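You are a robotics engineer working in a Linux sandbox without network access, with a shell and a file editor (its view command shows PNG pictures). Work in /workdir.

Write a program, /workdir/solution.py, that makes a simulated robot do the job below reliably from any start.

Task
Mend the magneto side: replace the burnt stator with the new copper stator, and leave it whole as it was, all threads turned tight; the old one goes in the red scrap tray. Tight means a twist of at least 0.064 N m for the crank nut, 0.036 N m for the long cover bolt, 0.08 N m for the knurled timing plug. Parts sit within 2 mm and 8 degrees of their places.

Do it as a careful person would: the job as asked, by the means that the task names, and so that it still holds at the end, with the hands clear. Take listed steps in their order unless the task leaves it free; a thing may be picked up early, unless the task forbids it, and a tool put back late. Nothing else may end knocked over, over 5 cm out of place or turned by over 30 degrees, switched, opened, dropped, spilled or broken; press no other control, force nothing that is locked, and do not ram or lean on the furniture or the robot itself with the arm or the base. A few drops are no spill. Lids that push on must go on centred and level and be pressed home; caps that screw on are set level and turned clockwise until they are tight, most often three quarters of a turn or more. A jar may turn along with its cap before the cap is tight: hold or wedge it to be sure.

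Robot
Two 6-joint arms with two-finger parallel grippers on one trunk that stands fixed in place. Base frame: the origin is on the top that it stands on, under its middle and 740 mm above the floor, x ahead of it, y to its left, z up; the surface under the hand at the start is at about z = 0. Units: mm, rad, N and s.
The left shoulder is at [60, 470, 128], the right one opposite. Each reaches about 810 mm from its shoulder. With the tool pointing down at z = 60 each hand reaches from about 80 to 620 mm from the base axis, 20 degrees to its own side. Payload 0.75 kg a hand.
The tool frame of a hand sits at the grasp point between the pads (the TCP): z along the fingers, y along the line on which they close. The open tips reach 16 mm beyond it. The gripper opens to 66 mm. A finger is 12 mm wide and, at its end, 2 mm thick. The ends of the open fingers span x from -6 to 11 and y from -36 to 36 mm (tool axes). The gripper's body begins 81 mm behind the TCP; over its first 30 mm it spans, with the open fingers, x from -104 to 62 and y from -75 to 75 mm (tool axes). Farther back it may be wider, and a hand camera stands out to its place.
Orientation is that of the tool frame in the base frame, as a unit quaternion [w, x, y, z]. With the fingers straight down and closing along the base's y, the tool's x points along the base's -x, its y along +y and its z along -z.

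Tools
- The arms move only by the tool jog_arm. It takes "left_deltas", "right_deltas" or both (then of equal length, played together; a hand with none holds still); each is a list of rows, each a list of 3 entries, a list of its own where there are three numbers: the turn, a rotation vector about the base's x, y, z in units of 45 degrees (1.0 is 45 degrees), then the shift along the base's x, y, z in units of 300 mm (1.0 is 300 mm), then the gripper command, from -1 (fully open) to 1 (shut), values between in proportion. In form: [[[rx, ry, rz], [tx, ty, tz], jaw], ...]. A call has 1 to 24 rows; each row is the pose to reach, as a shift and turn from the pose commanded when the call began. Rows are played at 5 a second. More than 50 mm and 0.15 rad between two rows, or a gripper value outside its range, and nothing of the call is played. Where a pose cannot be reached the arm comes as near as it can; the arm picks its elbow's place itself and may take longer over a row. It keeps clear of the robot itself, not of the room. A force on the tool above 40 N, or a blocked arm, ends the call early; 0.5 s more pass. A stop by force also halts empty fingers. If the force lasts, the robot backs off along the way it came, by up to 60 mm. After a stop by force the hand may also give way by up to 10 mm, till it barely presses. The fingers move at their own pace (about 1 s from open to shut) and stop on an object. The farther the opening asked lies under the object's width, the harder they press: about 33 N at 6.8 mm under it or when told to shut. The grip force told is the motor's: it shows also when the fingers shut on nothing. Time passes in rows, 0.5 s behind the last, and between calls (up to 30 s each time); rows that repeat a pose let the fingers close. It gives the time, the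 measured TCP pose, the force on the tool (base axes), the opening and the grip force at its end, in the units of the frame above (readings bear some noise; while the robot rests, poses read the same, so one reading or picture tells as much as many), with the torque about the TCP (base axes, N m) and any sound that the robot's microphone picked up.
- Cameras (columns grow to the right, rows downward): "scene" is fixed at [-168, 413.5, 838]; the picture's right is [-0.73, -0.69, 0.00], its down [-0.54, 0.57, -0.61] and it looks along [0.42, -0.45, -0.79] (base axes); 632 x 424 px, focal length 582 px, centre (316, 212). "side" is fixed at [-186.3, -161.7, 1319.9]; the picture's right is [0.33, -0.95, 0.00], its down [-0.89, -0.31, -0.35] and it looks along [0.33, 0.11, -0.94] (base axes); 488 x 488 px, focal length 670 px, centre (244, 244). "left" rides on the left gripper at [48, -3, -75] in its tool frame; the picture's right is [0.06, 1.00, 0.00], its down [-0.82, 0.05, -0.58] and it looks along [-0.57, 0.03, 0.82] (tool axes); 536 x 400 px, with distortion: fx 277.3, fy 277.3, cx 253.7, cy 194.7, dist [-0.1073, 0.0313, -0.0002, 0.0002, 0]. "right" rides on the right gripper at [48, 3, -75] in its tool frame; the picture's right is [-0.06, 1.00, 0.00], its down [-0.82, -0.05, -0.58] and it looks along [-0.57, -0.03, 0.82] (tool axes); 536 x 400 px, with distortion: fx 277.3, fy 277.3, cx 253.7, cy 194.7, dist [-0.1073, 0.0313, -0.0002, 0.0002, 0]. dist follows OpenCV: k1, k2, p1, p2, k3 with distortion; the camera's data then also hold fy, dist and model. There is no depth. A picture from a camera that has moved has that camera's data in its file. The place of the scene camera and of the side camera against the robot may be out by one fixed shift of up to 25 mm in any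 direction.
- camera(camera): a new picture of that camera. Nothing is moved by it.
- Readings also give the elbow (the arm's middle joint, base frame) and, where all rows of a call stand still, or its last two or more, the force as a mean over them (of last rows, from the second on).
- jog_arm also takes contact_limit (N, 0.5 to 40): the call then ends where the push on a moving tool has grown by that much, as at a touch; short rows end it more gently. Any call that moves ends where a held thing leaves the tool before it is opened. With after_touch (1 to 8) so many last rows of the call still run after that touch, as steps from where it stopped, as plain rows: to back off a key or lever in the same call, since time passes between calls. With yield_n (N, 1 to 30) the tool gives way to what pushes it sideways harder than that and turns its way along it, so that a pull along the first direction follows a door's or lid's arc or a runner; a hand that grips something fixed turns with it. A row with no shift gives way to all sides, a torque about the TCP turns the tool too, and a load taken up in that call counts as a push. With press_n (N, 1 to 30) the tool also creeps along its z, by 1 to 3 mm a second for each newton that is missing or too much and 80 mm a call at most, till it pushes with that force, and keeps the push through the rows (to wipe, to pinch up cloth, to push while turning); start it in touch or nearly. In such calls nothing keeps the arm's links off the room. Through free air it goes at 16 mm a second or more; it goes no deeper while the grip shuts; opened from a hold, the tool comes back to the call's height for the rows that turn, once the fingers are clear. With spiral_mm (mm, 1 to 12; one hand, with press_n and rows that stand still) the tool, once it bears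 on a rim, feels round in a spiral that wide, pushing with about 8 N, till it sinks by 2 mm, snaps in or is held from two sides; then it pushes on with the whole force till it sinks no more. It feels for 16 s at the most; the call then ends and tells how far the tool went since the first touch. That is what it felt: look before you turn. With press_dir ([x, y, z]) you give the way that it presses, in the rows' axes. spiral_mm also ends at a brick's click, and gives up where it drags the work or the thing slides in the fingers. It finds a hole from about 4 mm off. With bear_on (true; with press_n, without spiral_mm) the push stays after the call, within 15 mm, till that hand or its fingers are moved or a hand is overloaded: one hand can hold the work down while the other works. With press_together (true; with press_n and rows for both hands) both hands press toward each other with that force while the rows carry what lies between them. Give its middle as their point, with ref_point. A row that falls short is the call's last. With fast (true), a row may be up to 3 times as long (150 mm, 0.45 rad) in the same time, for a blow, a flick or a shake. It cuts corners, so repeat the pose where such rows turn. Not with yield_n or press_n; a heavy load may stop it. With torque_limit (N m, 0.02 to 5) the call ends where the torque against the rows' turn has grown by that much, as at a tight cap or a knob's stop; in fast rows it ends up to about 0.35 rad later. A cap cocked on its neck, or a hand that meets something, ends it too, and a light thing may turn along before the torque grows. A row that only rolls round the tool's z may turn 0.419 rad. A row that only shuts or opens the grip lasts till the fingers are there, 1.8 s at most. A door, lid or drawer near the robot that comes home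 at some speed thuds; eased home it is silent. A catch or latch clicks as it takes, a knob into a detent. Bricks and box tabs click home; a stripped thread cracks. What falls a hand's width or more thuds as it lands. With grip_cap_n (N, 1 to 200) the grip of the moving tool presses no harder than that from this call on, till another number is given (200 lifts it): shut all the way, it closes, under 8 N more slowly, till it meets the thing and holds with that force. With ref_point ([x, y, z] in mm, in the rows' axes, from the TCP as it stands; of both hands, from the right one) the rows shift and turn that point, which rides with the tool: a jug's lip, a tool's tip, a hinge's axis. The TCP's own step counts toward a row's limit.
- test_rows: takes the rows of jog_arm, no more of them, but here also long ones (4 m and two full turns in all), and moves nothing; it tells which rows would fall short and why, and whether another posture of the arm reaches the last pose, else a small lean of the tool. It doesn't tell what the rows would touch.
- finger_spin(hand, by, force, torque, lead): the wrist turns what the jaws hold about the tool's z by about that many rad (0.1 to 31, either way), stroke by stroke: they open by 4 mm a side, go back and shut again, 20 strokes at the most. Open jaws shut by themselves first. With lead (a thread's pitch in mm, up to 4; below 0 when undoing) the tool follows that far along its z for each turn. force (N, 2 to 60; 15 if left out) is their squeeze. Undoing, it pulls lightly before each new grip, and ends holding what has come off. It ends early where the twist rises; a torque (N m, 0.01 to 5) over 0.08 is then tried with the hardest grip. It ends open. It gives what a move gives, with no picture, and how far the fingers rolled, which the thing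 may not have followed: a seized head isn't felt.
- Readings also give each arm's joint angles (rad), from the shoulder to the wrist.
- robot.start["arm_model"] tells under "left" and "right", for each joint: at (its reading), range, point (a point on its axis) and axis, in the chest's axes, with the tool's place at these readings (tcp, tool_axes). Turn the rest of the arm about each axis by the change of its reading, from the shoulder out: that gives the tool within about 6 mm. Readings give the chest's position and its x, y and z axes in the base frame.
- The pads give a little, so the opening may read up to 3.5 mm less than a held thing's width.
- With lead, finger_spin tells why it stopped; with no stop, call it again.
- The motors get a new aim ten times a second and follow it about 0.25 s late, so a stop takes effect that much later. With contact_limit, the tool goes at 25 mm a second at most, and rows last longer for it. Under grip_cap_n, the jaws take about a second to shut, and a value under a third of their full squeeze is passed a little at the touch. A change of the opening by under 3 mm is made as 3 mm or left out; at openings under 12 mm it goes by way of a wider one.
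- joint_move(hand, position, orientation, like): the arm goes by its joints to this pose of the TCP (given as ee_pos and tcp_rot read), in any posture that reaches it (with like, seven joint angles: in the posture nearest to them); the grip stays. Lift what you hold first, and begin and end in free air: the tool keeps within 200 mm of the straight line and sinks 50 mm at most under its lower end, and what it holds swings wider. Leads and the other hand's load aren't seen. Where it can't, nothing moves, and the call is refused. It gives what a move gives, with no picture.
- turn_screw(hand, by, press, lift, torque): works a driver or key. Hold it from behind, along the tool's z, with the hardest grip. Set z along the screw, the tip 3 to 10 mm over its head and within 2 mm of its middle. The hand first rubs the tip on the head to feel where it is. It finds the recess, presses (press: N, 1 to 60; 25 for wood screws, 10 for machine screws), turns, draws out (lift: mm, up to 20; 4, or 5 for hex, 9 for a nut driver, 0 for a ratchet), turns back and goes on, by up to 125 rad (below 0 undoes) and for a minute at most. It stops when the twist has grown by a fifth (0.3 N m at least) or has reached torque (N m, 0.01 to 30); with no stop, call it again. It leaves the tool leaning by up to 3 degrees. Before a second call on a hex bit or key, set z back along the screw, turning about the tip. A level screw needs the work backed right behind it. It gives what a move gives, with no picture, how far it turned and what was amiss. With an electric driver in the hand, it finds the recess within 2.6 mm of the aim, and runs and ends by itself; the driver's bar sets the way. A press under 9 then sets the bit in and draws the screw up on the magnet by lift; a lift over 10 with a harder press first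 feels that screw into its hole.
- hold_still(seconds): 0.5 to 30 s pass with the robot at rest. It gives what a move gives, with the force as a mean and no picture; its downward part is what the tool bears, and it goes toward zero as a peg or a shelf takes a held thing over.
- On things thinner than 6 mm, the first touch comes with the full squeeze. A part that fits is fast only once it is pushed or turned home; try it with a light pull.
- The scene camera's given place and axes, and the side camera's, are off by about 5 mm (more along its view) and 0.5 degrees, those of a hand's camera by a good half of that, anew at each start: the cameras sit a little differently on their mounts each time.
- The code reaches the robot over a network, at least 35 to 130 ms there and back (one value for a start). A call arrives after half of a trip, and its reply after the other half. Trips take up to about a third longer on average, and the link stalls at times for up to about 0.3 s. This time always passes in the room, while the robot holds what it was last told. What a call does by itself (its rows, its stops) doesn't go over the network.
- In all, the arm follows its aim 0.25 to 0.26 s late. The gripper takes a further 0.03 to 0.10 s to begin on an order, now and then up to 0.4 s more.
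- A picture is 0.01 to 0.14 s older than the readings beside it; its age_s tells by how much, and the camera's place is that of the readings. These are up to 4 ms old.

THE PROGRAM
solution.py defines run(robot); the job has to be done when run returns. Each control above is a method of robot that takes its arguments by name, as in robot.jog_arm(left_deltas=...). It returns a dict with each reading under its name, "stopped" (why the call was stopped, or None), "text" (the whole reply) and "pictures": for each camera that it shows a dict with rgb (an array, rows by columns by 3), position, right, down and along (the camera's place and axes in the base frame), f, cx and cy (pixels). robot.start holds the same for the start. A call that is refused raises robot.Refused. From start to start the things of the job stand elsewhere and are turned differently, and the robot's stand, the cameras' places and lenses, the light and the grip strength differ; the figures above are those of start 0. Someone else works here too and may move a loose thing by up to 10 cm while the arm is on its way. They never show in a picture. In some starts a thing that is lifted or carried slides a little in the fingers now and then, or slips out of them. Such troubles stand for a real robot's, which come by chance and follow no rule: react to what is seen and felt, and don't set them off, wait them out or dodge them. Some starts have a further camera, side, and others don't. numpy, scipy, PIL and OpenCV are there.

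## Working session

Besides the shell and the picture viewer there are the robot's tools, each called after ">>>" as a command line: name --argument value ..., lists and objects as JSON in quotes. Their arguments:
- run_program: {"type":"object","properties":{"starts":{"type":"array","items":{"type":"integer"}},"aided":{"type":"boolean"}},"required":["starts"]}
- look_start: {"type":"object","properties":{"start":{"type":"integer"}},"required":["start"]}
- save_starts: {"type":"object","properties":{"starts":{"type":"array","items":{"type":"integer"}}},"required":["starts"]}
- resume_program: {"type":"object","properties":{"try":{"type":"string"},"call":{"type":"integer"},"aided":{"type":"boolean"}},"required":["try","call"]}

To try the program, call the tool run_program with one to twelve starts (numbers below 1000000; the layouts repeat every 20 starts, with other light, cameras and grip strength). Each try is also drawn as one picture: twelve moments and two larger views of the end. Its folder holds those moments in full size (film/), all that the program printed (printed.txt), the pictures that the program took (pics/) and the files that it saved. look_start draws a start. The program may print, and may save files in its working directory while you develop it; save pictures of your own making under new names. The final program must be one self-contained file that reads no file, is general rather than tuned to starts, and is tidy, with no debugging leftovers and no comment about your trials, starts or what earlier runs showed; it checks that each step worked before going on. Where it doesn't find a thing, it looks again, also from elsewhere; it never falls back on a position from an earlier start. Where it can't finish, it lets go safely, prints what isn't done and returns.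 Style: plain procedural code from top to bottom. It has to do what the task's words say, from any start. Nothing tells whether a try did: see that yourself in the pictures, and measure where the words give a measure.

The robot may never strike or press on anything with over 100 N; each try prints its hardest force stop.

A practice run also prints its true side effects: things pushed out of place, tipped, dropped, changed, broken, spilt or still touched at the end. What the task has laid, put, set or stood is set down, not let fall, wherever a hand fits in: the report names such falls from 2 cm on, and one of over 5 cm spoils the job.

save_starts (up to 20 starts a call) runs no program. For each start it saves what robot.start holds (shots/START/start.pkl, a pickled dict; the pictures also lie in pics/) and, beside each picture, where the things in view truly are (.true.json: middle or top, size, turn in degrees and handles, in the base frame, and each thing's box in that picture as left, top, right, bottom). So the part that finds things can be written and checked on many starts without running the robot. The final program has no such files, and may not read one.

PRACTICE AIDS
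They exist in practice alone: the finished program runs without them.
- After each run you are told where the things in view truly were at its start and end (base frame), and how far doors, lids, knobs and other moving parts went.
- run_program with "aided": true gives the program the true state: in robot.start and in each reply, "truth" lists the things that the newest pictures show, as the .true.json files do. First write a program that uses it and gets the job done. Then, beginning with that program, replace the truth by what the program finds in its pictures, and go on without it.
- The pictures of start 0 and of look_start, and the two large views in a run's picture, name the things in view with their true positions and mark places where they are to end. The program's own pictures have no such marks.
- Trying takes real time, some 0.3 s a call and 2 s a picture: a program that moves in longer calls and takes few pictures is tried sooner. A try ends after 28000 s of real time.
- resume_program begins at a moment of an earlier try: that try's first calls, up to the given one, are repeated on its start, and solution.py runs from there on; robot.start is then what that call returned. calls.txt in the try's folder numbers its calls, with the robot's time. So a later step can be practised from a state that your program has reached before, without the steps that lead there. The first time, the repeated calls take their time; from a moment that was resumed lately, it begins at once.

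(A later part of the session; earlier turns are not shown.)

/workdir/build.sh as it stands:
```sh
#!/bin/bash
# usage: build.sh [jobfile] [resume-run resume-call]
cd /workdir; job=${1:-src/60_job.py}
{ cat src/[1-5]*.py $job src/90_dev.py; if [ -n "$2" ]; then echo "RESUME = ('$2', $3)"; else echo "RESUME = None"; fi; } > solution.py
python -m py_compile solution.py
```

```bash
cd /workdir; cat src/10_head.py src/20_arm.py
```

```text
"""Replace the burnt stator on the magneto side of the engine.

Each arm is first calibrated against the engine with its hand camera. Then the bolts, cover, nut,
washer and flywheel come off and are parked on free bench, the stators are swapped, and all goes
back in reverse order, with the twist of every thread measured.

Places are in the engine's frame: the origin is on the crank axis at the height of the bench, z is
up and the sprocket lies toward -y. Lengths are in mm; angles are in rad unless said otherwise.
"""
from itertools import permutations
from types import SimpleNamespace as Record

import cv2
import numpy as np

UP = np.array([0.0, 0.0, 1.0])
FLAT = np.array([1.0, 1.0, 0.0])
DOWN = np.diag([-1.0, 1.0, -1.0])
DEG = np.pi / 180

world = Record()


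class Stuck(Exception):
    """The job cannot be carried on."""


class Lost(Exception):
    """A part is no longer where it was thought to be, and has to be picked up anew."""


# ---------------------------------------------------------------- geometry

def turn(vector):
    """The rotation matrix of a rotation vector."""
    return cv2.Rodrigues(np.array(vector, float))[0]


def quaternion(R):
    """The unit quaternion [w, x, y, z] of a rotation matrix."""
    skew = [R[2, 1] - R[1, 2], R[0, 2] - R[2, 0], R[1, 0] - R[0, 1]]
    table = np.empty((4, 4))
    table[0, 0] = 1 + np.trace(R)
    table[0, 1:] = table[1:, 0] = skew
    table[1:, 1:] = R + R.T + (1 - np.trace(R)) * np.eye(3)
    row = table[np.argmax(np.diag(table))]
    return row / np.linalg.norm(row) * (1 if row[0] >= 0 else -1)


def turn_vector(R):
    """The rotation vector of a rotation matrix."""
    w, *axis = quaternion(R)
    size = np.linalg.norm(axis)
    return np.array(axis) * 2 * np.arctan2(size, w) / max(size, 1e-12)


def from_quaternion(wxyz):
    size = np.linalg.norm(wxyz[1:])
    return turn(np.array(wxyz[1:]) * 2 * np.arctan2(size, wxyz[0]) / max(size, 1e-12))


def nearest_rotation(matrix):
    u, _, vt = np.linalg.svd(matrix)
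    return u @ vt


def spin(angle):
    return turn(angle * UP)


def heading(vector):
    return np.arctan2(vector[1], vector[0])


def wrap(angle, period=2 * np.pi):
    return (angle + period / 2) % period - period / 2


def polar(radius, degrees, z=0.0):
    return np.array([radius * np.cos(degrees * DEG), radius * np.sin(degrees * DEG), z])


def span(vector):
    """The level length of a vector."""
    return np.hypot(vector[0], vector[1])


def ramp(value, low, high):
    return np.clip((value - low) / (high - low), 0, 1)


# ---------------------------------------------------------------- arm model

JOINTS = [0, 1, 3, 4, 5, 6]
ROLL_END = 2.7
POLE_RADIUS = 24
# Calibration: joint offsets, camera shift, camera turn, give under gravity, shift of the arm.
OFFSETS, LENS_SHIFT, LENS_TURN, GIVE, SHIFT = (slice(a, b) for a, b in ((0, 6), (6, 9), (9, 12), (12, 15), (15, 18)))
CALIBRATION_SPREAD = np.array([.02, .015, .015, .05, .05, .05] + [3] * 3 + [.005] * 3 + [.015] * 3 + [30, 30, 3])


def make_arm(start, name):
    """All that is kept about one arm, beginning with its nominal model in the base frame."""
    model, picture = start['arm_model'][name], start['pictures'][name]
    chest, middle = nearest_rotation(np.array(start['chest axes']).T), np.array(start['chest position'])
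    axes = np.array(model['axis'])[JOINTS] @ chest.T
    tool = from_quaternion(start[name + '_tcp_rot'])
    lens_R, lens_t = camera_place(picture)
    return Record(name=name, side=1 if name == 'left' else -1, zero=np.array(model['at'])[JOINTS],
                  points=np.array(model['point'])[JOINTS] @ chest.T + middle,
                  axes=axes / np.linalg.norm(axes, axis=1)[:, None],
                  tcp=chest @ model['tcp'] + middle, tool=chest @ nearest_rotation(np.array(model['tool_axes']).T),
                  lens_R=tool.T @ lens_R, lens_t=(lens_t - start[name + '_ee_pos']) @ tool,
                  calibration=np.zeros(18), expected=np.zeros(18), spread=CALIBRATION_SPREAD.copy(), views=[],
                  jaw=-1.0, load=0.0, held=None, parked=False)


def forward(arm, q):
    """The nominal TCP, tool axes and Jacobian in the base frame."""
    R, t, axes, points = np.eye(3), np.zeros(3), [], []
    for axis, point, angle in zip(arm.axes, arm.points, q - arm.zero):
        axes.append(R @ axis)
        points.append(R @ point + t)
        R = R @ turn(axis * angle)
        t = points[-1] - R @ point
    p, axes = R @ arm.tcp + t, np.array(axes)
    return p, R @ arm.tool, np.vstack([np.cross(axes, p - np.array(points)).T, axes.T])


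def weight_levers(arm, q):
    """How strongly the hand's weight turns each joint; about 1 at the shoulder of a stretched arm."""
    _, R, J = forward(arm, q)
    return (J[2] + np.cross(J[3:].T, -130 * R[:, 2])[:, 2]) / 500


def joint_errors(arm, q, calibration):
    shoulder, elbow, wrist = calibration[GIVE]
    return calibration[OFFSETS] + weight_levers(arm, q) * [0, shoulder, elbow, wrist, wrist, 0]


def pose(arm, q=None, calibration=None):
    """Where the tool truly is at these readings."""
    q = arm.q if q is None else q
    calibration = arm.calibration if calibration is None else calibration
    p, R, _ = forward(arm, q + joint_errors(arm, q, calibration))
    return (p - world.origin) @ world.axes - calibration[SHIFT], world.axes.T @ R


def lens_pose(arm, q, calibration):
    p, R = pose(arm, q, calibration)
    return R @ turn(calibration[LENS_TURN]) @ arm.lens_R, p + R @ (arm.lens_t + calibration[LENS_SHIFT])


def readings_for(arm, p, R, near=None):
    """The joint readings at which the tool truly has this pose."""
    p, R = world.axes @ (p + arm.calibration[SHIFT]) + world.origin, world.axes @ R
    q = (arm.q if near is None else near) + arm.calibration[OFFSETS]
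    scale = np.array([1 / 300] * 3 + [1] * 3)
    for _ in range(60):
        at, axes, J = forward(arm, q)
        miss, J = np.r_[p - at, turn_vector(R @ axes.T)] * scale, J * scale[:, None]
        if np.abs(miss).max() < 1e-6:
            break
        step = np.linalg.solve(J.T @ J + 1e-6 * np.eye(6), J.T @ miss)
        q = q + step * min(1, 0.3 / np.abs(step).max())
    else:
        raise Stuck(f'the {arm.name} arm cannot reach a place that it needs')
    q = q - joint_errors(arm, q - arm.calibration[OFFSETS], arm.calibration)
    return np.r_[q[:5], wrap(q[5])]


def shoulder(arm):
    return ((arm.points[0] - world.origin) @ world.axes - arm.calibration[SHIFT]) * FLAT


def pole():
    """The foot of the trunk's pole."""
    shifts = [arm.calibration[SHIFT] for arm in world.arms if arm.views] or [np.zeros(3)]
    return (-world.origin @ world.axes - np.mean(shifts, 0)) * FLAT


def reach(arm, p):
    return span(p - shoulder(arm))


def nearest_arm(p):
    return min(world.arms, key=lambda arm: reach(arm, p))


def upright(arm, p, roll=0.0):
    """Tool axes that point straight down at p with the last joint at about this angle."""
    return spin(heading(p - shoulder(arm)) + arm.side * roll - arm.side * arm.calibration[5]) @ DOWN


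def roll_for(arm, p, R):
    """The angle of the last joint that tool axes which point about down need at p."""
    return wrap(arm.side * (heading(-R[:, 0]) - heading(p - shoulder(arm))) + arm.calibration[5])


def stretch(arm, p, R):
    """The distance from the shoulder to the wrist, which is about 604 mm with the elbow straight."""
    return np.linalg.norm(p - 196 * R[:, 2] - shoulder(arm) - 128 * UP)


def body_corners(p, R):
    """The outermost points of the gripper's rails, camera and rear box."""
    rows = ((-104, 22), (-70, 22), (-32, 76), (32, 76), (64, 20))
    return np.array([[x, y, -110] for x, half in rows for y in (-half, 0, half)]) @ R.T + p


def finger_corners(p, R, opening):
    """Points on the outer edges of the fingers, which widen toward their roots."""
    return np.array([[x, way * (opening / 2 + 2 + 0.435 * up), 16 - up] for way in (-1, 1) for up in (0, 20, 40, 60, 80)
                     for x in (-2 - 0.35 * up, 8 + 0.2 * up)]) @ R.T + p


def clears_pole(p, R):
    return span((body_corners(p, R) - pole()).T).min() > POLE_RADIUS + 14


# ---------------------------------------------------------------- arm control

def call(control, **arguments):
    """Use a control of the robot and take in the readings that it gives."""
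    reply = getattr(world.robot, control)(**arguments)
    if 'left_ee_pos' in reply:
        take_readings(reply)
    world.snapped |= 'snap' in reply['text']
    return reply


def take_readings(reply):
    """The joint angles read coarsely, so the finer tool pose is used to refine them."""
    trust = np.array([12.0] * 3 + [1000.0] * 3)
    for arm in world.arms:
        q = np.array(reply[arm.name + '_joint angles'])[JOINTS]
        p, R, J = forward(arm, q)
        read = from_quaternion(reply[arm.name + '_tcp_rot'])
        miss, J = np.r_[reply[arm.name + '_ee_pos'] - p, turn_vector(read @ R.T)] * trust, J * trust[:, None]
        arm.q = q + np.linalg.solve(J.T @ J + 2500 ** 2 * np.eye(6), J.T @ miss)
        arm.width = reply[arm.name + '_grip_width']


def play(arm, q):
    """How far a command must lead each joint to move it down and up, and how far the joint sags."""
    levers = weight_levers(arm, q)
    out = -levers[1]
    sag = np.array([0, 15 * out, 8, 0, 0, 0]) / 1000 - levers * arm.load / 300 * [0, 1, 1, 1, 1, 0]
    return np.array([2, 18 * out, 8, 0, 1, 0]) / 1000, np.array([2, 11 * out, 7, 0, 1, 0]) / 1000, sag


def swing(arm, q):
    """Go to these readings by the joints. This also makes the commanded pose known again."""
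    aim = q - play(arm, q)[2]
    p, R, _ = forward(arm, aim)
    call('joint_move', hand=arm.name, position=p.tolist(), orientation=quaternion(R).tolist(),
         like=np.insert(aim, 2, 0).tolist())
    arm.aim, arm.parked = aim, False


def jog(arm, steps, end, **options):
    """Play (turn, shift) steps that end at the joint command `end`. After a stop, relax in place."""
    rows = [[(w / (np.pi / 4)).tolist(), (shift / 300).tolist(), arm.jaw] for w, shift in steps]
    reply = call('jog_arm', **{arm.name + '_deltas': rows}, **options)
    arm.aim, arm.parked = end, False
    if reply['stopped']:
        arm.aim = arm.q
        try:
            swing(arm, arm.q)
        except world.robot.Refused:
            pass
    if arm.held and arm.width < arm.held.widths[0] - 1.5:
        raise Lost(f'the {arm.held.name} left the fingers')
    return reply


def send(arm, aims, **options):
    """Command the joints through these aims, in rows of an allowed length."""
    path, last = [], arm.aim
    for aim in aims:
        (p0, R0, _), (p1, R1, _) = forward(arm, last), forward(arm, aim)
        count = int(max(np.linalg.norm(p1 - p0) / 46, np.linalg.norm(turn_vector(R1 @ R0.T)) / 0.14)) + 1
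        path += [last + (aim - last) * (i + 1) / count for i in range(count)]
        last = aim
    for first in range(0, len(path), 20):
        p0, R0, _ = forward(arm, arm.aim)
        part = path[first:first + 20]
        steps = [(turn_vector(R @ R0.T), p - p0) for p, R, _ in (forward(arm, aim) for aim in part)]
        reply = jog(arm, steps, part[-1], **options)
        if reply['stopped']:
            break
    return reply


def glide(arm, p, R, step=35.0):
    """Move straight to a pose. The commands lead each joint by its friction and end half relaxed."""
    p0, R0 = pose(arm)
    tilt, rolled = np.cross(R0[:, 2], R[:, 2]), readings_for(arm, p, R)[5] - arm.q[5]
    tilt /= np.sinc(np.arccos(min(R0[:, 2] @ R[:, 2], 1)) / np.pi)
    count = int(max(np.linalg.norm(p - p0), 300 * np.linalg.norm(tilt), 300 * abs(rolled)) / step) + 1
    at = q = arm.q
    lead, aims = arm.aim - at + play(arm, at)[2], []
    for share in np.arange(1, count + 1) / count:
        q = readings_for(arm, p0 + (p - p0) * share, turn(tilt * share) @ R0, q)
        q[5] = arm.q[5] + rolled * share
        down, up, sag = play(arm, q)
        moves = np.abs(q - at) > 0.001
        lead = np.where(moves, np.where(q > at, up, -down), lead / 2)
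        at = np.where(moves, q, at)
        aims.append(at + lead - sag)
    return send(arm, aims + [aims[-1], at + lead / 2 - sag])


def settle(arm, p, R, within=0.7, height_within=1.0):
    """Close in on a pose: level errors by the free-running wrist, the rest by the stiffer joints."""
    more, last, bias = np.zeros(6), np.zeros(6), np.zeros(6)
    to_base = np.kron(np.eye(2), world.axes)
    for _ in range(12):
        q, (p0, R0) = arm.q, pose(arm)
        miss = to_base @ np.r_[p - p0, turn_vector(R @ R0.T)]
        if span(miss) < within and abs(miss[2]) < height_within and np.linalg.norm(miss[3:]) < 0.75 * DEG:
            break
        wanted, J = readings_for(arm, p, R) - q, forward(arm, q)[2]
        moves = (np.arange(6) == 0) & (np.abs(wanted) > 0.0015)
        weights = np.array([1, 1, 0, 70, 70, 70])
        rest = miss - J @ (wanted * moves)
        trim = np.linalg.lstsq(J[:, 3:] * weights[:, None], rest * weights, rcond=None)[0]
        rest = rest - J[:, 3:] @ trim
        if abs(rest[2]) > 0.9 * height_within or np.linalg.norm(rest[3:]) > 0.5 * DEG:
            moves[1:3], trim = np.abs(wanted[1:3]) > 0.001, wanted[3:]
        down, up, sag = play(arm, q)
        more = np.where(moves & (wanted * last > 0), more + 0.002 * (np.abs(wanted) > 0.6 * np.abs(last)), 0)
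        last = wanted * moves
        friction = np.maximum(np.where(wanted > 0, up, down) - [.0005, .003, .003, 0, 0, 0], 0)
        lead = np.sign(last) * (friction + more * [0.5, 1, 1, 0, 0, 0])
        goal = q + 0.6 * last + np.r_[0, 0, 0, trim]
        if send(arm, [goal - sag + bias + lead] * 2 + [goal - sag + bias + 0.4 * lead] * 2)['stopped']:
            break
        bias[3:] = np.clip(bias[3:] + 0.25 * np.clip(goal - arm.q, -0.008, 0.008)[3:], -0.006, 0.006)


def go(arm, p, R, **tolerances):
    if not glide(arm, p, R)['stopped']:
        settle(arm, p, R, **tolerances)


def rise(arm, by):
    p, R = pose(arm)
    return glide(arm, p + by * UP, R, 20)


def lower(arm, p, R, depth):
    """Step down until something bears the tool, at most this far below p. Gives the height above p."""
    rates = np.linalg.solve(forward(arm, arm.q)[2], np.r_[UP, 0, 0, 0])
    step = np.clip(0.01 / np.abs(rates[1:3]).max(), 2, 4)
    for z in np.arange(pose(arm)[0][2] - step, p[2] - depth - step, -step):
        if glide(arm, p * FLAT + z * UP, R)['stopped'] or pose(arm)[0][2] > z + step:
            break
    return pose(arm)[0][2] - p[2]


def press(arm, q, newtons):
    """Lean on the joints from these readings, so that the tool pushes down with about this force."""
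    aim = q - play(arm, q)[2] - forward(arm, q)[2][2] * newtons / 150e3
    return send(arm, [arm.aim + (aim - arm.aim) * share for share in (0.3, 0.6, 1, 1, 1)])


def roll(arm, angle, pace=0.4, **options):
    """Turn only the last joint, to this angle."""
    change = angle - arm.aim[5]
    count = int(abs(change) / pace) + 1
    axis, start = forward(arm, arm.aim)[2][3:, 5], arm.aim
    for first in range(0, count, 24):
        rows = range(1, min(24, count - first) + 1)
        steps = [(axis * change * row / count, np.zeros(3)) for row in rows]
        reply = jog(arm, steps, np.r_[start[:5], start[5] + change * (first + rows[-1]) / count], **options)
        if reply['stopped']:
            break
    return reply


def jaws(arm, width, **options):
    """Open the fingers to this width; 0 shuts them."""
    arm.jaw = float(np.clip(1 - width / 33, -1, 1))
    return jog(arm, [(np.zeros(3), np.zeros(3))], arm.aim, **options)
```

```bash
cd /workdir; ./build.sh; cat src/30_vision.py
```

```text
# ---------------------------------------------------------------- pictures

# Edges are sought in three channels: brightness, red against green, yellow against blue.
CHANNELS = np.array([[0.35, 0.5, 0.15], [1.6, -1.6, 0], [0.5, 0.5, -1]], np.float32)
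ANY, BRIGHT, DARK = (0, 0, 0), (1, 0, 0), (-1, 0, 0)
BENCH, METAL, COPPER, RED, GREEN, YELLOW, EDGES = range(7)


def camera_place(picture):
    axes = np.array([picture['right'], picture['down'], picture['along']]).T
    return nearest_rotation(axes), np.array(picture['position'], float)


def make_shot(picture, camera, R, t, learn):
    """A picture with its place, its edge channels and, for each material, how well each pixel fits it."""
    rgb = np.array(picture['rgb'], np.float32)
    level = np.log(cv2.GaussianBlur(rgb, (0, 0), 1.0) + 8)
    red, blue = level[..., 0] - level[..., 1], level[..., 2] - level[..., 1]
    greenish = (red + blue < -0.16) & (red < 0.05) & (blue < -0.03) & (level[..., 1] > 4.0)
    tints = world.tints.setdefault(camera, [(-0.1, -0.17)])
    if learn and greenish.sum() > 8000:
        tints += [(np.median(red[greenish]), np.median(blue[greenish]))] * 2
    bench_red, bench_blue = np.median(tints, 0)
    red, blue = red - bench_red, blue - bench_blue
    materials = np.dstack([
        ramp(blue, 0.10, 0.05) * ramp(blue, -0.16, -0.10) * ramp(red, 0.36, 0.26) * ramp(red, -0.25, -0.15),
        ramp(red + blue, 0.06, 0.15) * ramp(blue, -0.08, -0.02) * ramp(red, 0.45, 0.35),
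        ramp(red, 0.3, 0.5) * ramp(blue, -0.1, -0.3),
        ramp(red, 0.5, 0.8) * ramp(blue, -0.5, -0.35),
        ramp(red, -0.15, -0.35),
        ramp(red, 0.1, 0.2) * ramp(blue, -0.25, -0.5)]).astype(np.float32)
    return Record(R=R, t=t, focal=np.array([picture['f'], picture.get('fy', picture['f'])]),
                  centre=np.array([picture['cx'], picture['cy']]), dist=picture.get('dist', np.zeros(5)),
                  channels=cv2.GaussianBlur(rgb / 255, (0, 0), 0.7) @ CHANNELS.T, materials=materials,
                  tint=np.dstack([red, blue]).astype(np.float32), clear=np.ones(rgb.shape[:2], np.float32))


def fixed_shot(picture, camera):
    R, t = camera_place(picture)
    return make_shot(picture, camera, world.axes.T @ R, (t - world.origin) @ world.axes, True)


def shoot(arm, learn=False):
    """A picture from a hand."""
    picture = call('camera', camera=arm.name)['pictures'][arm.name]
    shot = make_shot(picture, arm.name, *lens_pose(arm, arm.q, arm.calibration), learn)
    shot.arm, shot.q, shot.width = arm, arm.q, arm.width
    mask_fingers(shot, *pose(arm), 7 if len(arm.views) > 5 else 21)
    return shot


def mask_fingers(shot, p, R, margin):
    height, width = shot.clear.shape
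    for way in (-1, 1):
        inner, outer, along_inner, along_outer = finger_edges(way, shot.width)
        corners = np.array([inner + 60 * along_inner, inner, outer, outer + 38 * along_outer])
        root, *middle, knuckle = project(shot, corners @ R.T + p)
        border = width / 2 + way * width
        outline = [[root[0], height], root, *middle, knuckle, [border, knuckle[1] + way * 18], [border, height]]
        cv2.fillPoly(shot.clear, [np.round(outline).astype(np.int32)], 0)
    shot.clear = cv2.erode(shot.clear, np.ones((margin, margin), np.uint8))


def finger_edges(way, width):
    """A fingertip's far inner and near outer corner and the ways of their edges, in the tool frame."""
    return (np.array([-1.76, way * width / 2, 16]), np.array([8.16, way * (width / 2 + 1.86), 16]),
            np.array([-0.352, way * 0.097, -1]), np.array([0.201, way * 0.435, -1]))


def project(shot, points):
    """The pixels of points; those behind or far beside the camera land outside the picture."""
    seen = (points - shot.t) @ shot.R
    xy = seen[..., :2] / np.maximum(seen[..., 2:], 1)
    xy /= np.maximum(1, np.linalg.norm(xy, axis=-1, keepdims=True) / 2)
    k1, k2, p1, p2 = shot.dist[:4]
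    r2 = (xy ** 2).sum(-1, keepdims=True)
    xy = xy * (1 + k1 * r2 + k2 * r2 ** 2) + 2 * xy[..., :1] * xy[..., 1:] * [p1, p2] + (r2 + 2 * xy ** 2) * [p2, p1]
    return xy * shot.focal + shot.centre


def sample(image, pixels, blend=cv2.INTER_LINEAR):
    """An image's values at these pixels; zero outside it."""
    flat = pixels.reshape(-1, 2).astype(np.float32)
    rows = np.pad(flat, ((0, -len(flat) % 256), (0, 0))).reshape(-1, 256, 2)
    values = cv2.remap(image, rows, None, blend).reshape((-1,) + image.shape[2:])
    return values[:len(flat)].reshape(pixels.shape[:-1] + image.shape[2:])


def level_grid(middle, half, step, z):
    """Points of a level square round a middle, indexed by x and then y."""
    offsets = np.arange(-half, half + 1) * step
    x, y = np.meshgrid(middle[0] + offsets, middle[1] + offsets, indexing='ij')
    return np.dstack([x, y, np.full(x.shape, float(z))])


def edge_field(shot, pixels):
    """The direction of the edge at each of a grid of pixels, as a complex number of twice its angle."""
    image = sample(shot.channels, pixels)
    slope = cv2.Sobel(image, -1, 0, 1, scale=0.25) + 1j * cv2.Sobel(image, -1, 1, 0, scale=0.25)
    field = (slope ** 2).sum(2) / ((np.abs(slope) ** 2).sum(2) + 0.02 ** 2)
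    return field * cv2.erode(sample(shot.clear, pixels), np.ones((3, 3)))


def search(shot, patches, near, radius, step, yaws, count=1):
    """The likeliest places and yaws, with their scores, of a thing given as (rows, material, weight) patches."""
    half = int(np.ceil(radius / step))
    size, pad = 2 * half + 1, int(max(span(rows.T).max() for rows, _, _ in patches) / step) + 1
    scores, full = np.zeros((len(yaws), size, size), np.float32), 0
    for rows, material, weight in patches:
        pixels = project(shot, level_grid(near, half + pad, step, near[2] + rows[0, 2]))
        if material == EDGES:
            layer = edge_field(shot, pixels)
        else:
            layer = cv2.GaussianBlur(sample((shot.materials[..., material] - 0.4) * shot.clear, pixels), (0, 0), 0.7)
        layer = layer * weight / len(rows)
        full += weight if material == EDGES else max(0.6 * weight, -0.4 * weight)
        for total, yaw in zip(scores, yaws):
            for row, (i, j) in zip(rows, np.rint((rows[:, :3] @ spin(yaw).T)[:, :2] / step).astype(int) + pad):
                window = layer[i:i + size, j:j + size]
                total += (window * np.exp(-2j * (heading(row[3:]) + yaw))).real if material == EDGES else window
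    best, guesses = scores.max(0) / full, []
    for _ in range(count):
        i, j = np.unravel_index(best.argmax(), best.shape)
        guesses.append(Record(score=best[i, j], R=spin(yaws[scores[:, i, j].argmax()]),
                              t=near + np.array([i - half, j - half, 0]) * step))
        cv2.circle(best, (int(j), int(i)), int(12 / step), -1, -1)
    return guesses


def edge_patches(outline, eye):
    """An outline as patches to search for, one for each height."""
    rows = np.hstack(outline(eye)[:2])
    levels = np.round(rows[:, 2] / 4)
    return [(rows[levels == level], EDGES, np.mean(levels == level)) for level in np.unique(levels)]


def find_edges(shot, points, normals, tangents, contrast, within):
    """For each model point the strongest fitting edge near it: its pixel, its normal, whether seen and found."""
    pixels = project(shot, points)
    along = project(shot, points + 0.1 * tangents) - pixels
    along /= np.linalg.norm(along, axis=1)[:, None] + 1e-12
    across = along[:, ::-1] * [1, -1]
    across *= np.sign(((project(shot, points + 0.1 * normals) - pixels) * across).sum(1))[:, None]
    offsets = np.arange(-within - 1, within + 1.01, 0.5)
    strips = (pixels[:, None, None] + offsets[:, None, None] * across[:, None, None]
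              + np.array([-1.2, 0, 1.2])[:, None] * along[:, None, None])
    profile = sample(shot.channels, strips, cv2.INTER_CUBIC).mean(2)
    fall, offsets = profile[:, :-2] - profile[:, 2:], offsets[1:-1]
    signed = np.maximum(0, np.einsum('nsc,nc->ns', fall, contrast))
    strength = np.where(np.any(contrast, axis=1)[:, None], signed, np.linalg.norm(fall, axis=2))
    peaks = (strength[:, 1:-1] > strength[:, :-2]) & (strength[:, 1:-1] >= strength[:, 2:])
    merit = peaks * strength[:, 1:-1] / (1 + (offsets[1:-1] / within) ** 2)
    k, each = merit.argmax(1) + 1, np.arange(len(points))
    before, peak, after = strength[each, k - 1], strength[each, k], strength[each, k + 1]
    shift = offsets[k] + np.clip(0.25 * (before - after) / np.minimum(before - 2 * peak + after, -1e-9), -0.5, 0.5)
    edges = pixels + shift[:, None] * across
    inside = np.all((pixels > within + 2) & (pixels < np.array(shot.clear.shape[::-1]) - within - 3), axis=1)
    seen = inside & (sample(shot.clear, pixels) > 0.9)
    return edges, across, seen, seen & (merit.max(1) > 0) & (peak > 0.01) & (sample(shot.clear, edges) > 0.5)


def fit(shot, outline, R0, t0, spread, ranges=(6, 4, 3, 2, 2)):
    """Move a thing from its guessed pose, within the given spread, until its outline lies on the edges."""
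    R, t, stiffness = R0, t0, 1 / np.array(spread) ** 2
    for within in ranges:
        points, normals, tangents, contrast = outline((shot.t - t) @ R)
        edges, across, seen, found = find_edges(shot, points @ R.T + t, normals @ R.T, tangents @ R.T, contrast, within)
        for _ in range(3):
            levers = points @ R.T
            pixels = project(shot, levers + t)
            miss = ((pixels - edges) * across).sum(1)
            slope = np.array([((project(shot, levers + t + 0.01 * axis) - pixels) * across).sum(1) / 0.01
                              for axis in np.eye(3)]).T
            J = np.hstack([slope, np.cross(levers, slope)])
            weight = found / (1 + (miss / (within / 3.5)) ** 2) / (within / 3) ** 2
            information = J.T @ (J * weight[:, None])
            strayed = np.r_[t - t0, turn_vector(R @ R0.T)]
            step = -np.linalg.solve(information + np.diag(stiffness), J.T @ (weight * miss) + stiffness * strayed)
            R, t = turn(step[3:]) @ R, t + step[:3]
    count = int((found & (np.abs(miss) < 1)).sum())
    return Record(R=R, t=t, information=information, count=count, share=count / max(seen.sum(), 1))


# ---------------------------------------------------------------- shapes of the things

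def circle(radius, z, count, middle=(0, 0)):
    return np.array([polar(radius, degrees, z) for degrees in np.arange(count) * 360 / count]) + [*middle[:2], 0]


def rim(radius, z, count, contrast=ANY, middle=(0, 0)):
    """Rows of point, outward normal, tangent and contrast for a level circle."""
    normals = circle(1, 0, count)
    return np.hstack([circle(radius, z, count, middle), normals, np.cross(UP, normals), np.tile(contrast, (count, 1))])


def side(a, b, count, contrast=ANY, normal=None):
    """The same for a straight edge, which has the thing on its left unless a normal is given."""
    a, b = np.array(a, float), np.array(b, float)
    tangent = (b - a) / np.linalg.norm(b - a)
    normal = np.cross(tangent, UP) if normal is None else normal
    return np.array([[*(a + (b - a) * (i + 0.5) / count), *normal, *tangent, *contrast] for i in range(count)])


def square(half, z):
    """The same for the middle parts of the sides of a level square."""
    return np.vstack([side(R @ [half, -0.7 * half, z], R @ [half, 0.7 * half, z], 8)
                      for R in (spin(degrees * DEG) for degrees in range(0, 360, 90))])


def facing(rows, eye):
    """For each row, how much its side is turned toward the eye: the sine of that angle."""
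    sight = eye - rows[:, :3]
    return (sight * rows[:, 3:6]).sum(1) / np.linalg.norm(sight, axis=1)


def far(rows, eye, slack=0.05):
    return rows[facing(rows, eye) < slack]


def near(rows, eye, slack=0.05):
    return rows[facing(rows, eye) > slack]


def visible(edges, eye, posts=()):
    """Split rows into their four parts, without those that upright posts (x, y, radius, low, high) hide."""
    rows = np.vstack(edges)
    for x, y, radius, low, high in posts:
        sight, off = eye - rows[:, :3], rows[:, :2] - [x, y]
        first, last = (np.clip((z - rows[:, 2]) / sight[:, 2], 0, 1) for z in (low, high))
        share = np.clip(-(off * sight[:, :2]).sum(1) / (sight[:, :2] ** 2).sum(1), first, last)
        rows = rows[(rows[:, 2] > high - 2) | (span((off + share[:, None] * sight[:, :2]).T) > radius)]
    return np.hsplit(rows, 4)


CASE = np.array([(-91.73, 55.82), (-93.71, -60.08), (-73.65, -149.88), (-19.83, -177.96), (61.73, -171.92),
                 (95.77, -60.16), (91.58, 61.77), (34.38, 99.97), (-30.09, 99.57)])
SWITCH, SPROCKET = (-45, -125), (25, -132)
DOWELS = [(-70.21, 40.44), (64.0, 49.68)]
CASE_POSTS = [(*SPROCKET, 28, 62, 72), (*SPROCKET, 14, 62, 84), (*SWITCH, 11, 52, 71)]
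OPEN_POSTS = [(0, 0, 51, 56, 82), (0, 0, 15, 82, 110), (58, 0, 12, 50, 78)]
BOLTS = [polar(80, degrees) for degrees in (92, 212, 332)]
CASE_RIM = np.vstack([side([*a, 0], [*b, 0], 4) for a, b in zip(CASE, np.roll(CASE, -1, 0))])
ENGINE_PATCHES = [(CASE_RIM[:, :3] - 10 * CASE_RIM[:, 3:6] + 50 * UP, METAL, 2),
                  (CASE_RIM[:, :3] + 14 * CASE_RIM[:, 3:6] + 35 * UP, METAL, -2),
                  (circle(4, 72, 4, SWITCH), GREEN, 1), (circle(10, 85, 8, SPROCKET), YELLOW, 1)]


def case_edges(eye):
    """The case shows its upper rim on the far side and its lower rim on the near side."""
    edges = [far(rim(9.61, 72.77, 16, (0, -1, 0), SWITCH), eye), far(rim(12.18, 86, 20, (0, 0, 1), SPROCKET), eye),
             rim(6.96, 86.9, 14, (0.3, 0, -1), SPROCKET)]
    edges += [rim(3.75, 53.9, 10, DARK, hole) for hole in ((-75.22, -85.03), (69.85, -98.28), (49.77, -160.24))]
    for a, b in zip(CASE, np.roll(CASE, -1, 0)):
        length = np.linalg.norm(b - a)
        along = (b - a) / length
        outward = np.array([along[1], -along[0]])
        toward = (eye[:2] - a) @ outward
        if not -8 < toward < 25:
            z, out = (21.9, 1.49 * outward) if toward > 0 else (48.7, 0)
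            edges.append(side([*(a + 7 * along + out), z], [*(b - 7 * along + out), z], int(length / 5), (0.3, 1, 0)))
    return edges


def closed_engine_outline(eye):
    edges = case_edges(eye) + [far(rim(68.96, 113.4, 60), eye), rim(14.68, 138.96, 24)]
    posts = [(0, 0, 70, 52, 110), (0, 0, 22, 117, 128), (0, 0, 16, 128, 139)]
    posts += [(*at, 10, 52, 75) for at in DOWELS] + [(*bolt[:2], 9, 52, 124) for bolt in BOLTS]
    return visible(edges + [rim(5.19, 124, 12, ANY, bolt) for bolt in BOLTS], eye, CASE_POSTS + posts)


def open_engine_outline(eye):
    edges = case_edges(eye) + [rim(71.26, 60.35, 60, (0, -1, 0)), rim(66.85, 60.35, 60, (0, 1, 0))]
    edges += [rim(3.25, 59.73, 10, DARK, bolt) for bolt in BOLTS] + [rim(3.32, 70.19, 10, DARK, at) for at in DOWELS]
    return visible(edges, eye, CASE_POSTS + OPEN_POSTS)


def cover_outline(eye):
    return visible([far(rim(68.96, 53.4, 60), eye), rim(14.68, 78.96, 24)], eye)


def flywheel_outline(eye):
    edges = [rim(49.76, 24.72, 60, (0, 0, 1)), rim(24.02, 27.54, 30, (-0.3, 0, -1))]
    edges += [rim(2.37, 27.96, 6, BRIGHT, polar(20.06, degrees)) for degrees in range(0, 360, 60)]
    for way in (-1, 1):
        edges += [rim(3.66, 24.72, 12, (-0.5, 0, -1), (way * 33.12, 0)),
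                  side([way * 2.13, -31, 24.72], [way * 2.13, -46, 24.72], 12, (0.3, 0, -1), (way, 0, 0))]
    return visible(edges, eye, [(0, 0, 15, 28, 38), (0, 0, 6, 38, 54)])


def stator_outline(eye):
    edges = [rim(16.45, 11.12, 24), rim(21.89, 11.12, 30)]
    edges += [rim(4.68, 12.1, 10, ANY, polar(26.11, degrees)) for degrees in (60, 180, 300)]
    for degrees in range(30, 360, 60):
        R = spin(degrees * DEG)
        for way, radius in ((1, 39.28), (-1, 35.99)):
            edges += [side(R @ [radius, -way * 9, 12.74], R @ [radius, way * 9, 12.74], 7, BRIGHT),
                      side(R @ [25, way * 7.42, 7.83], R @ [34, way * 7.42, 7.83], 4, ANY, R @ [0, way, 0])]
    return visible(edges, eye)


def nut_outline(eye):
    corners = circle(9.94, 11.1, 6)
    edges = [side(a, b, 5) for a, b in zip(corners, np.roll(corners, -1, 0))]
    return visible(edges + [rim(5.32, 11.1, 20, DARK), near(rim(10.65, 0.8, 30), eye)], eye)


def washer_outline(eye):
    metal, hole = (0.1, 1, -0.6), (-0.1, -1, 0.6)
    edges = [far(rim(12.4, 2.4, 36, metal), eye), near(rim(12.4, 0.3, 36, metal), eye),
             far(rim(5.4, 0.3, 20, hole), eye), near(rim(5.4, 2.4, 20, hole), eye)]
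    return visible(edges, eye)


def finger_outline(width):
    edges = []
    for way in (-1, 1):
        inner, outer, along_inner, along_outer = finger_edges(way, width)
        edges += [side(outer + 2 * along_outer, outer + 18 * along_outer, 10, DARK, UP),
                  side(inner + [1, 0, 0], inner + [9, 0, 0], 6, DARK, (0, -way, 0)),
                  side(inner + 2 * along_inner, inner + 25 * along_inner, 10, DARK, (0, -way, 0))]
    return lambda eye: visible(edges, eye)
```

```bash
cd /workdir; cat src/40_calib.py src/45_bench.py
```

```text
# ---------------------------------------------------------------- finding the engine and calibrating the arms

FREE_SIGHT = np.array([-np.sin(15 * DEG), 0, np.cos(15 * DEG)])
# Views of the engine: the point looked at, the distance, the roll and the outward lean in degrees.
CALIBRATION_VIEWS = [((0, -40, 60), 330, 0, 10), ((0, -20, 60), 300, -0.6, 30), ((5, -30, 60), 280, -1.3, 0),
                     ((5, -30, 60), 280, 1.3, 0), ((10, -50, 60), 230, 0.6, 0), ((0, -10, 60), 240, 2.6, 0),
                     ((0, -10, 60), 240, -2.6, 0)]


def overlook(arm, degrees, radius=240, z=320):
    """Swing to a high place on the arm's own side, at this bearing from straight ahead toward the middle."""
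    p = shoulder(arm) + polar(radius, -arm.side * degrees, z) @ world.axes
    swing(arm, readings_for(arm, p, upright(arm, p)))


def leaning(arm, p, R):
    """These tool axes, leant outward as far as it takes to keep the elbow well bent at p."""
    across = np.cross(UP, p - shoulder(arm)) / reach(arm, p)
    for degrees in range(0, 60, 2):
        leant = turn(-across * degrees * DEG) @ R
        if stretch(arm, p, leant) < 570:
            break
    return leant


def view_pose(arm, target, distance, angle, lean=0):
    """A tool pose whose camera sees the target in the part of its picture that is free of the fingers."""
    across = np.cross(UP, target - shoulder(arm)) / reach(arm, target)
    for degrees in range(lean, 60, 2):
        R = turn(-across * degrees * DEG) @ upright(arm, target, angle)
        p = target - R @ (distance * FREE_SIGHT + arm.lens_t)
        if np.allclose(leaning(arm, p, R), R):
            break
    return p, R


def engine_in(shot, near, radius, yaws):
    """The closed engine in a picture whose own place is known only roughly."""
    guess = search(shot, ENGINE_PATCHES, near, radius, 4, yaws * DEG)[0]
    scale = shot.focal[0] / np.linalg.norm(shot.t - guess.t)
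    spread, ranges = [15, 15, 15] + [0.01 if scale < 0.85 else 0.06] * 2 + [0.06], (8, 6, 4, 3, 2, 2)
    fits = [fit(shot, closed_engine_outline, spin(degrees * DEG) @ guess.R, guess.t + z * UP, spread, ranges)
            for degrees in (-4, 0, 4) for z in (0, 10)]
    return max(fits, key=lambda found: found.count)


def find_engine(start):
    """Set the frame of all places on the engine, from the first picture that shows it."""
    def pictures():
        yield from (fixed_shot(picture, name) for name, picture in start['pictures'].items() if 'dist' not in picture)
        for arm in world.arms:
            overlook(arm, 0)
        yield fixed_shot(call('camera', camera='scene')['pictures']['scene'], 'scene')
        for arm in world.arms:
            for degrees in (40, 70):
                overlook(arm, degrees, 400)
                yield shoot(arm, True)
            overlook(arm, 0)

    for shot in pictures():
        found = engine_in(shot, np.array([250.0, 0, 0]), 250, np.arange(0, 360, 3))
        if found.share > 0.75 and found.count > 100:
            world.origin, world.axes = found.t * FLAT, spin(heading(found.R[:, 0]))
            return
    raise Stuck('the engine was not found')


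def sight_engine(arm):
    """Take a picture, fit the engine in it and let that improve the arm's calibration. None if it does not fit."""
    shot = shoot(arm, len(arm.views) < 6)
    guess, spread = Record(R=np.eye(3), t=np.zeros(3)), [5] * 3 + [0.03] * 3
    if len(arm.views) < 4:
        guess = engine_in(shot, np.zeros(3), 90, np.arange(-12, 13, 2))
    found = fit(shot, world.outline, guess.R, guess.t, spread, (5, 3, 2, 2))
    note('sight', arm.name, len(arm.views), found.count, round(found.share, 2), found.t, turn_vector(found.R) / DEG)
    if found.count < 45 or found.share < 0.55:
        return None
    doubt = np.linalg.inv(found.information + np.diag(1 / np.array(spread) ** 2)) * 2
    whitener = np.linalg.inv(np.linalg.cholesky(doubt + np.diag([0.25 ** 2] * 3 + [0.0012 ** 2] * 3)))
    arm.views.append((arm.q, shot.R.T @ found.R, (found.t - shot.t) @ shot.R, whitener))
    recalibrate(arm)
    return shot


def recalibrate(arm):
    """Find the calibration with which all views, and above all the newest, put the engine at the origin."""
    def misses(calibration):
        rows = []
        for q, R_seen, t_seen, whitener in arm.views:
            R, t = lens_pose(arm, q, calibration)
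            rows.append(whitener @ np.r_[R @ t_seen + t, turn_vector(R @ R_seen)])
        return np.array(rows)

    for round_ in range(4):
        miss = misses(arm.calibration)
        J = np.array([(misses(arm.calibration + 1e-4 * step) - miss).ravel() / 1e-4 for step in np.diag(arm.spread)]).T
        weight = np.repeat(1 / (1 + (miss ** 2).sum(1) / 25 * (round_ > 0)), 6)
        weight[-6:] *= max(1, len(miss) / 3)
        strayed = (arm.calibration - arm.expected) / arm.spread
        step = np.linalg.solve(J.T @ (J * weight[:, None]) + np.eye(18), J.T @ (weight * miss.ravel()) + strayed)
        arm.calibration = arm.calibration - step * arm.spread


def measure_fingers(arm, shots):
    """Views of the engine do not tell how far the fingertips lie before the camera; their own edges do."""
    shifts = []
    for shot in shots:
        shot = Record(**{**vars(shot), 'clear': np.ones_like(shot.clear)})
        shot.R, shot.t = turn(arm.calibration[LENS_TURN]) @ arm.lens_R, arm.lens_t + arm.calibration[LENS_SHIFT]
        fits = [fit(shot, finger_outline(shot.width), np.eye(3), z * UP, [0.5, 0.5, 4] + [1e-4] * 3, (5, 3, 2))
                for z in (-5, 0, 5)]
        best = max(fits, key=lambda found: found.count)
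        if best.share > 0.6:
            shifts.append(best.t)
    note('fingers', arm.name, len(shifts), np.median(shifts, 0), np.std(shifts, 0))
    if not shifts:
        raise Stuck(f'the {arm.name} camera does not show its fingers')
    arm.expected[8], arm.spread[8] = arm.calibration[8] - np.median(shifts, 0)[2], 0.05
    recalibrate(arm)


def calibrate(arm):
    """Look at the engine from several sides until the arm's errors are known. Gives the pictures."""
    shots = []
    for attempt in range(2):
        for target, distance, angle, lean in CALIBRATION_VIEWS:
            p, R = view_pose(arm, np.array(target) + attempt * 20 * UP, distance, angle, lean)
            if clears_pole(p, R):
                swing(arm, readings_for(arm, p, R))
                shots.append(sight_engine(arm))
        shots = [shot for shot in shots if shot]
        if len(shots) >= 6:
            measure_fingers(arm, shots)
            return shots
    raise Stuck(f'the {arm.name} camera does not get a clear view of the engine')


def begin(robot):
    world.robot, world.tints, world.outline, world.snapped = robot, {}, closed_engine_outline, False
    world.origin, world.axes = np.zeros(3), np.eye(3)
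    world.arms = [make_arm(robot.start, name) for name in ('left', 'right')]
    take_readings(robot.start)
    for arm in world.arms:
        swing(arm, arm.q)


# ---------------------------------------------------------------- the bench, and ways across it

CELL, CELLS = 5, 150
GRID = level_grid(np.zeros(2), CELLS, CELL, 0)
CRANK = np.zeros(3)
WORK_AREA = (GRID[..., 0] < 410) & (np.abs(GRID[..., 1] + 40) < 620)
ENGINE_AREA = cv2.fillPoly(np.zeros(GRID.shape[:2], np.uint8), [np.int32(CASE[:, ::-1] / CELL + CELLS + 0.5)], 1) > 0


def distance_from(mask):
    return cv2.distanceTransform((~mask).astype(np.uint8), cv2.DIST_L2, 5) * CELL


def around(middle):
    """The distance of each cell of the map from a place."""
    return span((GRID - middle).T).T


def off_way(point, end):
    """How far a point lies beside the straight way from the crank to an end. Either may be the whole map."""
    share = np.clip((point * end * FLAT).sum(-1) / ((end * end * FLAT).sum(-1) + 1), 0, 1)
    return span((point - share[..., None] * end).T).T


def on_map(values, points):
    return sample(values, points[..., 1::-1] / CELL + CELLS)


def map_bench(shots):
    """Map how far each place lies from any thing (room) and from tall things (headroom)."""
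    tint, weight = 0, 1e-9
    for shot in shots:
        shot.R, shot.t = lens_pose(shot.arm, shot.q, shot.arm.calibration)
        pixels = project(shot, GRID)
        share = sample(shot.clear, pixels) * (shot.t[2] / np.linalg.norm(GRID - shot.t, axis=2)) ** 10
        tint, weight = tint + sample(shot.tint, pixels) * share[..., None], weight + share
    red, blue = cv2.GaussianBlur(tint / weight[..., None], (0, 0), 1).transpose(2, 0, 1)
    grey = (blue + 0.25 * red > 0.06) & (red < 0.45) | (weight < 1e-3)
    world.from_engine = distance_from(ENGINE_AREA)
    bases = np.any([around(shoulder(arm)) < 110 for arm in world.arms], 0)
    ahead = (GRID - pole()) @ world.axes[0] > 40
    large = distance_from(~(grey & ahead & (world.from_engine > 20))) > 45
    tall = (distance_from(large) < 46) | bases | (around(pole()) < POLE_RADIUS) | ~WORK_AREA
    world.stains, world.headroom = cv2.GaussianBlur(red, (0, 0), 4), distance_from(tall)
    world.room = distance_from(grey | (red - 0.5 * blue > 0.24) | (world.from_engine < 10) | tall)


def crowding(p, R, part):
    """How much the hand is hemmed in at this pose by things other than the part: 0 when it is well clear."""
    points = np.vstack([finger_corners(p, R, part.opening), body_corners(p - 30 * UP, R)])
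    posts = [(*other.t[:2], other.radius, 0, other.t[2] + other.top) for other in vars(world.parts).values()
             if other is not part and other.placed]
    gaps = np.maximum(on_map(world.room, points), points[:, 2] - 55)
    for x, y, radius, _, top in posts + CASE_POSTS + OPEN_POSTS:
        gaps = np.minimum(gaps, np.maximum(span((points - [x, y, 0]).T) - radius, points[:, 2] - top))
    return ramp(gaps, 6, -6).sum() / 2 + 4 * ramp(on_map(world.headroom, points).min(), 30, 0)


def plan_spots(arm, parts, ways):
    """Places for these parts in turn: near the engine, with room for the hand and away from where others pass."""
    margin = np.minimum(world.headroom - 105, 480 - around(shoulder(arm)))
    drawbacks = 0.03 * around(CRANK) + 10 * ramp(off_way(world.tray, GRID), 130, 80) + 20 * np.maximum(world.stains, 0)
    plan = Record(arm=arm, spots=[], merit=-0.05 * reach(arm, CRANK))
    for part in parts:
        fits, merit = np.minimum(margin, world.room - max(part.radius + 10, 40)), -drawbacks
        for other, spot in plan.spots:
            fits = np.minimum(fits, around(spot) - max(other.radius + part.radius + 25, other.radius + 50, part.radius + 50))
            merit -= 0.15 * other.top * ramp(off_way(spot, GRID), other.radius + 60, other.radius)
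        for end in ways + [spot for _, spot in plan.spots]:
            merit -= 0.15 * part.top * ramp(off_way(GRID, end), part.radius + 60, part.radius)
        merit += np.minimum(fits, 15) + 2 * np.minimum(fits, 0)
        best = np.unravel_index(merit.argmax(), merit.shape)
        plan.spots.append((part, GRID[best]))
        plan.merit += merit[best] if fits[best] > -12 else -np.inf
    return plan


def choose_spots(parts, ways):
    """Settle which arm works at the crank and where it puts the parts that are to go back."""
    arms = [arm for arm in world.arms if reach(arm, CRANK) < 505 or arm is nearest_arm(CRANK)]
    plan = max((plan_spots(arm, order, ways) for arm in arms for order in permutations(parts)), key=lambda plan: plan.merit)
    if plan.merit == -np.inf:
        raise Stuck('there is no room on the bench for the parts')
    world.arm = plan.arm
    for part, spot in plan.spots:
        part.spot = spot
    note('spots', plan.arm.name, plan.merit, *[f'{part.name} {spot[:2]}' for part, spot in plan.spots])


def detour(arm, start, end):
    """The places to pass between two places so as to keep away from tall things: none or one."""
    def cost(*places):
        legs = [(on_map(world.headroom, np.linspace(a, b, 20)), span(b - a)) for a, b in zip(places, places[1:])]
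        return sum(length * np.mean(1 + (np.maximum(125 - gaps, 0) / 15) ** 2) for gaps, length in legs)

    limit = max(reach(arm, start), reach(arm, end))
    vias = level_grid((start + end) / 2, 4, 40, end[2]).reshape(-1, 3)
    ways = [[]] + [[via] for via in vias if 200 < reach(arm, via) < limit]
    return min(ways, key=lambda way: cost(start, *way, end) + 60 * len(way))


def travel(arm, p, R):
    """Rise above all low things, cross over to a pose and come down to it."""
    for other in world.arms:
        if other is not arm:
            park(other)
    here, axes = pose(arm)
    if span(p - here) > 12:
        z = 118 + arm.held.overhang + arm.held.grip.p[2] if arm.held else 180
        if here[2] < z - 3:
            glide(arm, here * FLAT + z * UP, leaning(arm, here * FLAT + z * UP, axes), 25)
        above = p * FLAT + max(z, p[2]) * UP
        rolled = readings_for(arm, p, R)[5]
        for via in detour(arm, pose(arm)[0], above):
            glide(arm, via, leaning(arm, via, upright(arm, via, rolled)))
        if above[2] > p[2] + 10:
            glide(arm, above, leaning(arm, above, R))
    glide(arm, p, R)


def park(arm):
    if not arm.parked:
        p = shoulder(arm) + polar(240, 0, 320) @ world.axes
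        here, axes = pose(arm)
        if here[2] < 170:
            glide(arm, here * FLAT + 180 * UP, leaning(arm, here * FLAT + 180 * UP, axes), 25)
        for via in detour(arm, pose(arm)[0], p) + [p]:
            glide(arm, via, leaning(arm, via, upright(arm, via)), 45)
        arm.parked = True


def look_at(arm, target, distance, angle, retreat):
    """A picture of a place from above. Where the hand has no room, it is taken from nearer to the retreat."""
    for share in np.linspace(0, 1, 9):
        for more in (0, 0.6, -0.6, 1.2, -1.2, 1.8, -1.8):
            aim = target + (retreat - target) * share
            p, R = view_pose(arm, aim, distance, np.clip(angle + more, -ROLL_END, ROLL_END))
            fits = on_map(world.headroom, body_corners(p, R)).min() > 10 and clears_pole(p, R)
            if fits and reach(arm, p) > 190 and stretch(arm, p, R) < 590:
                travel(arm, p, R)
                return shoot(arm)
    return shoot(arm)
```

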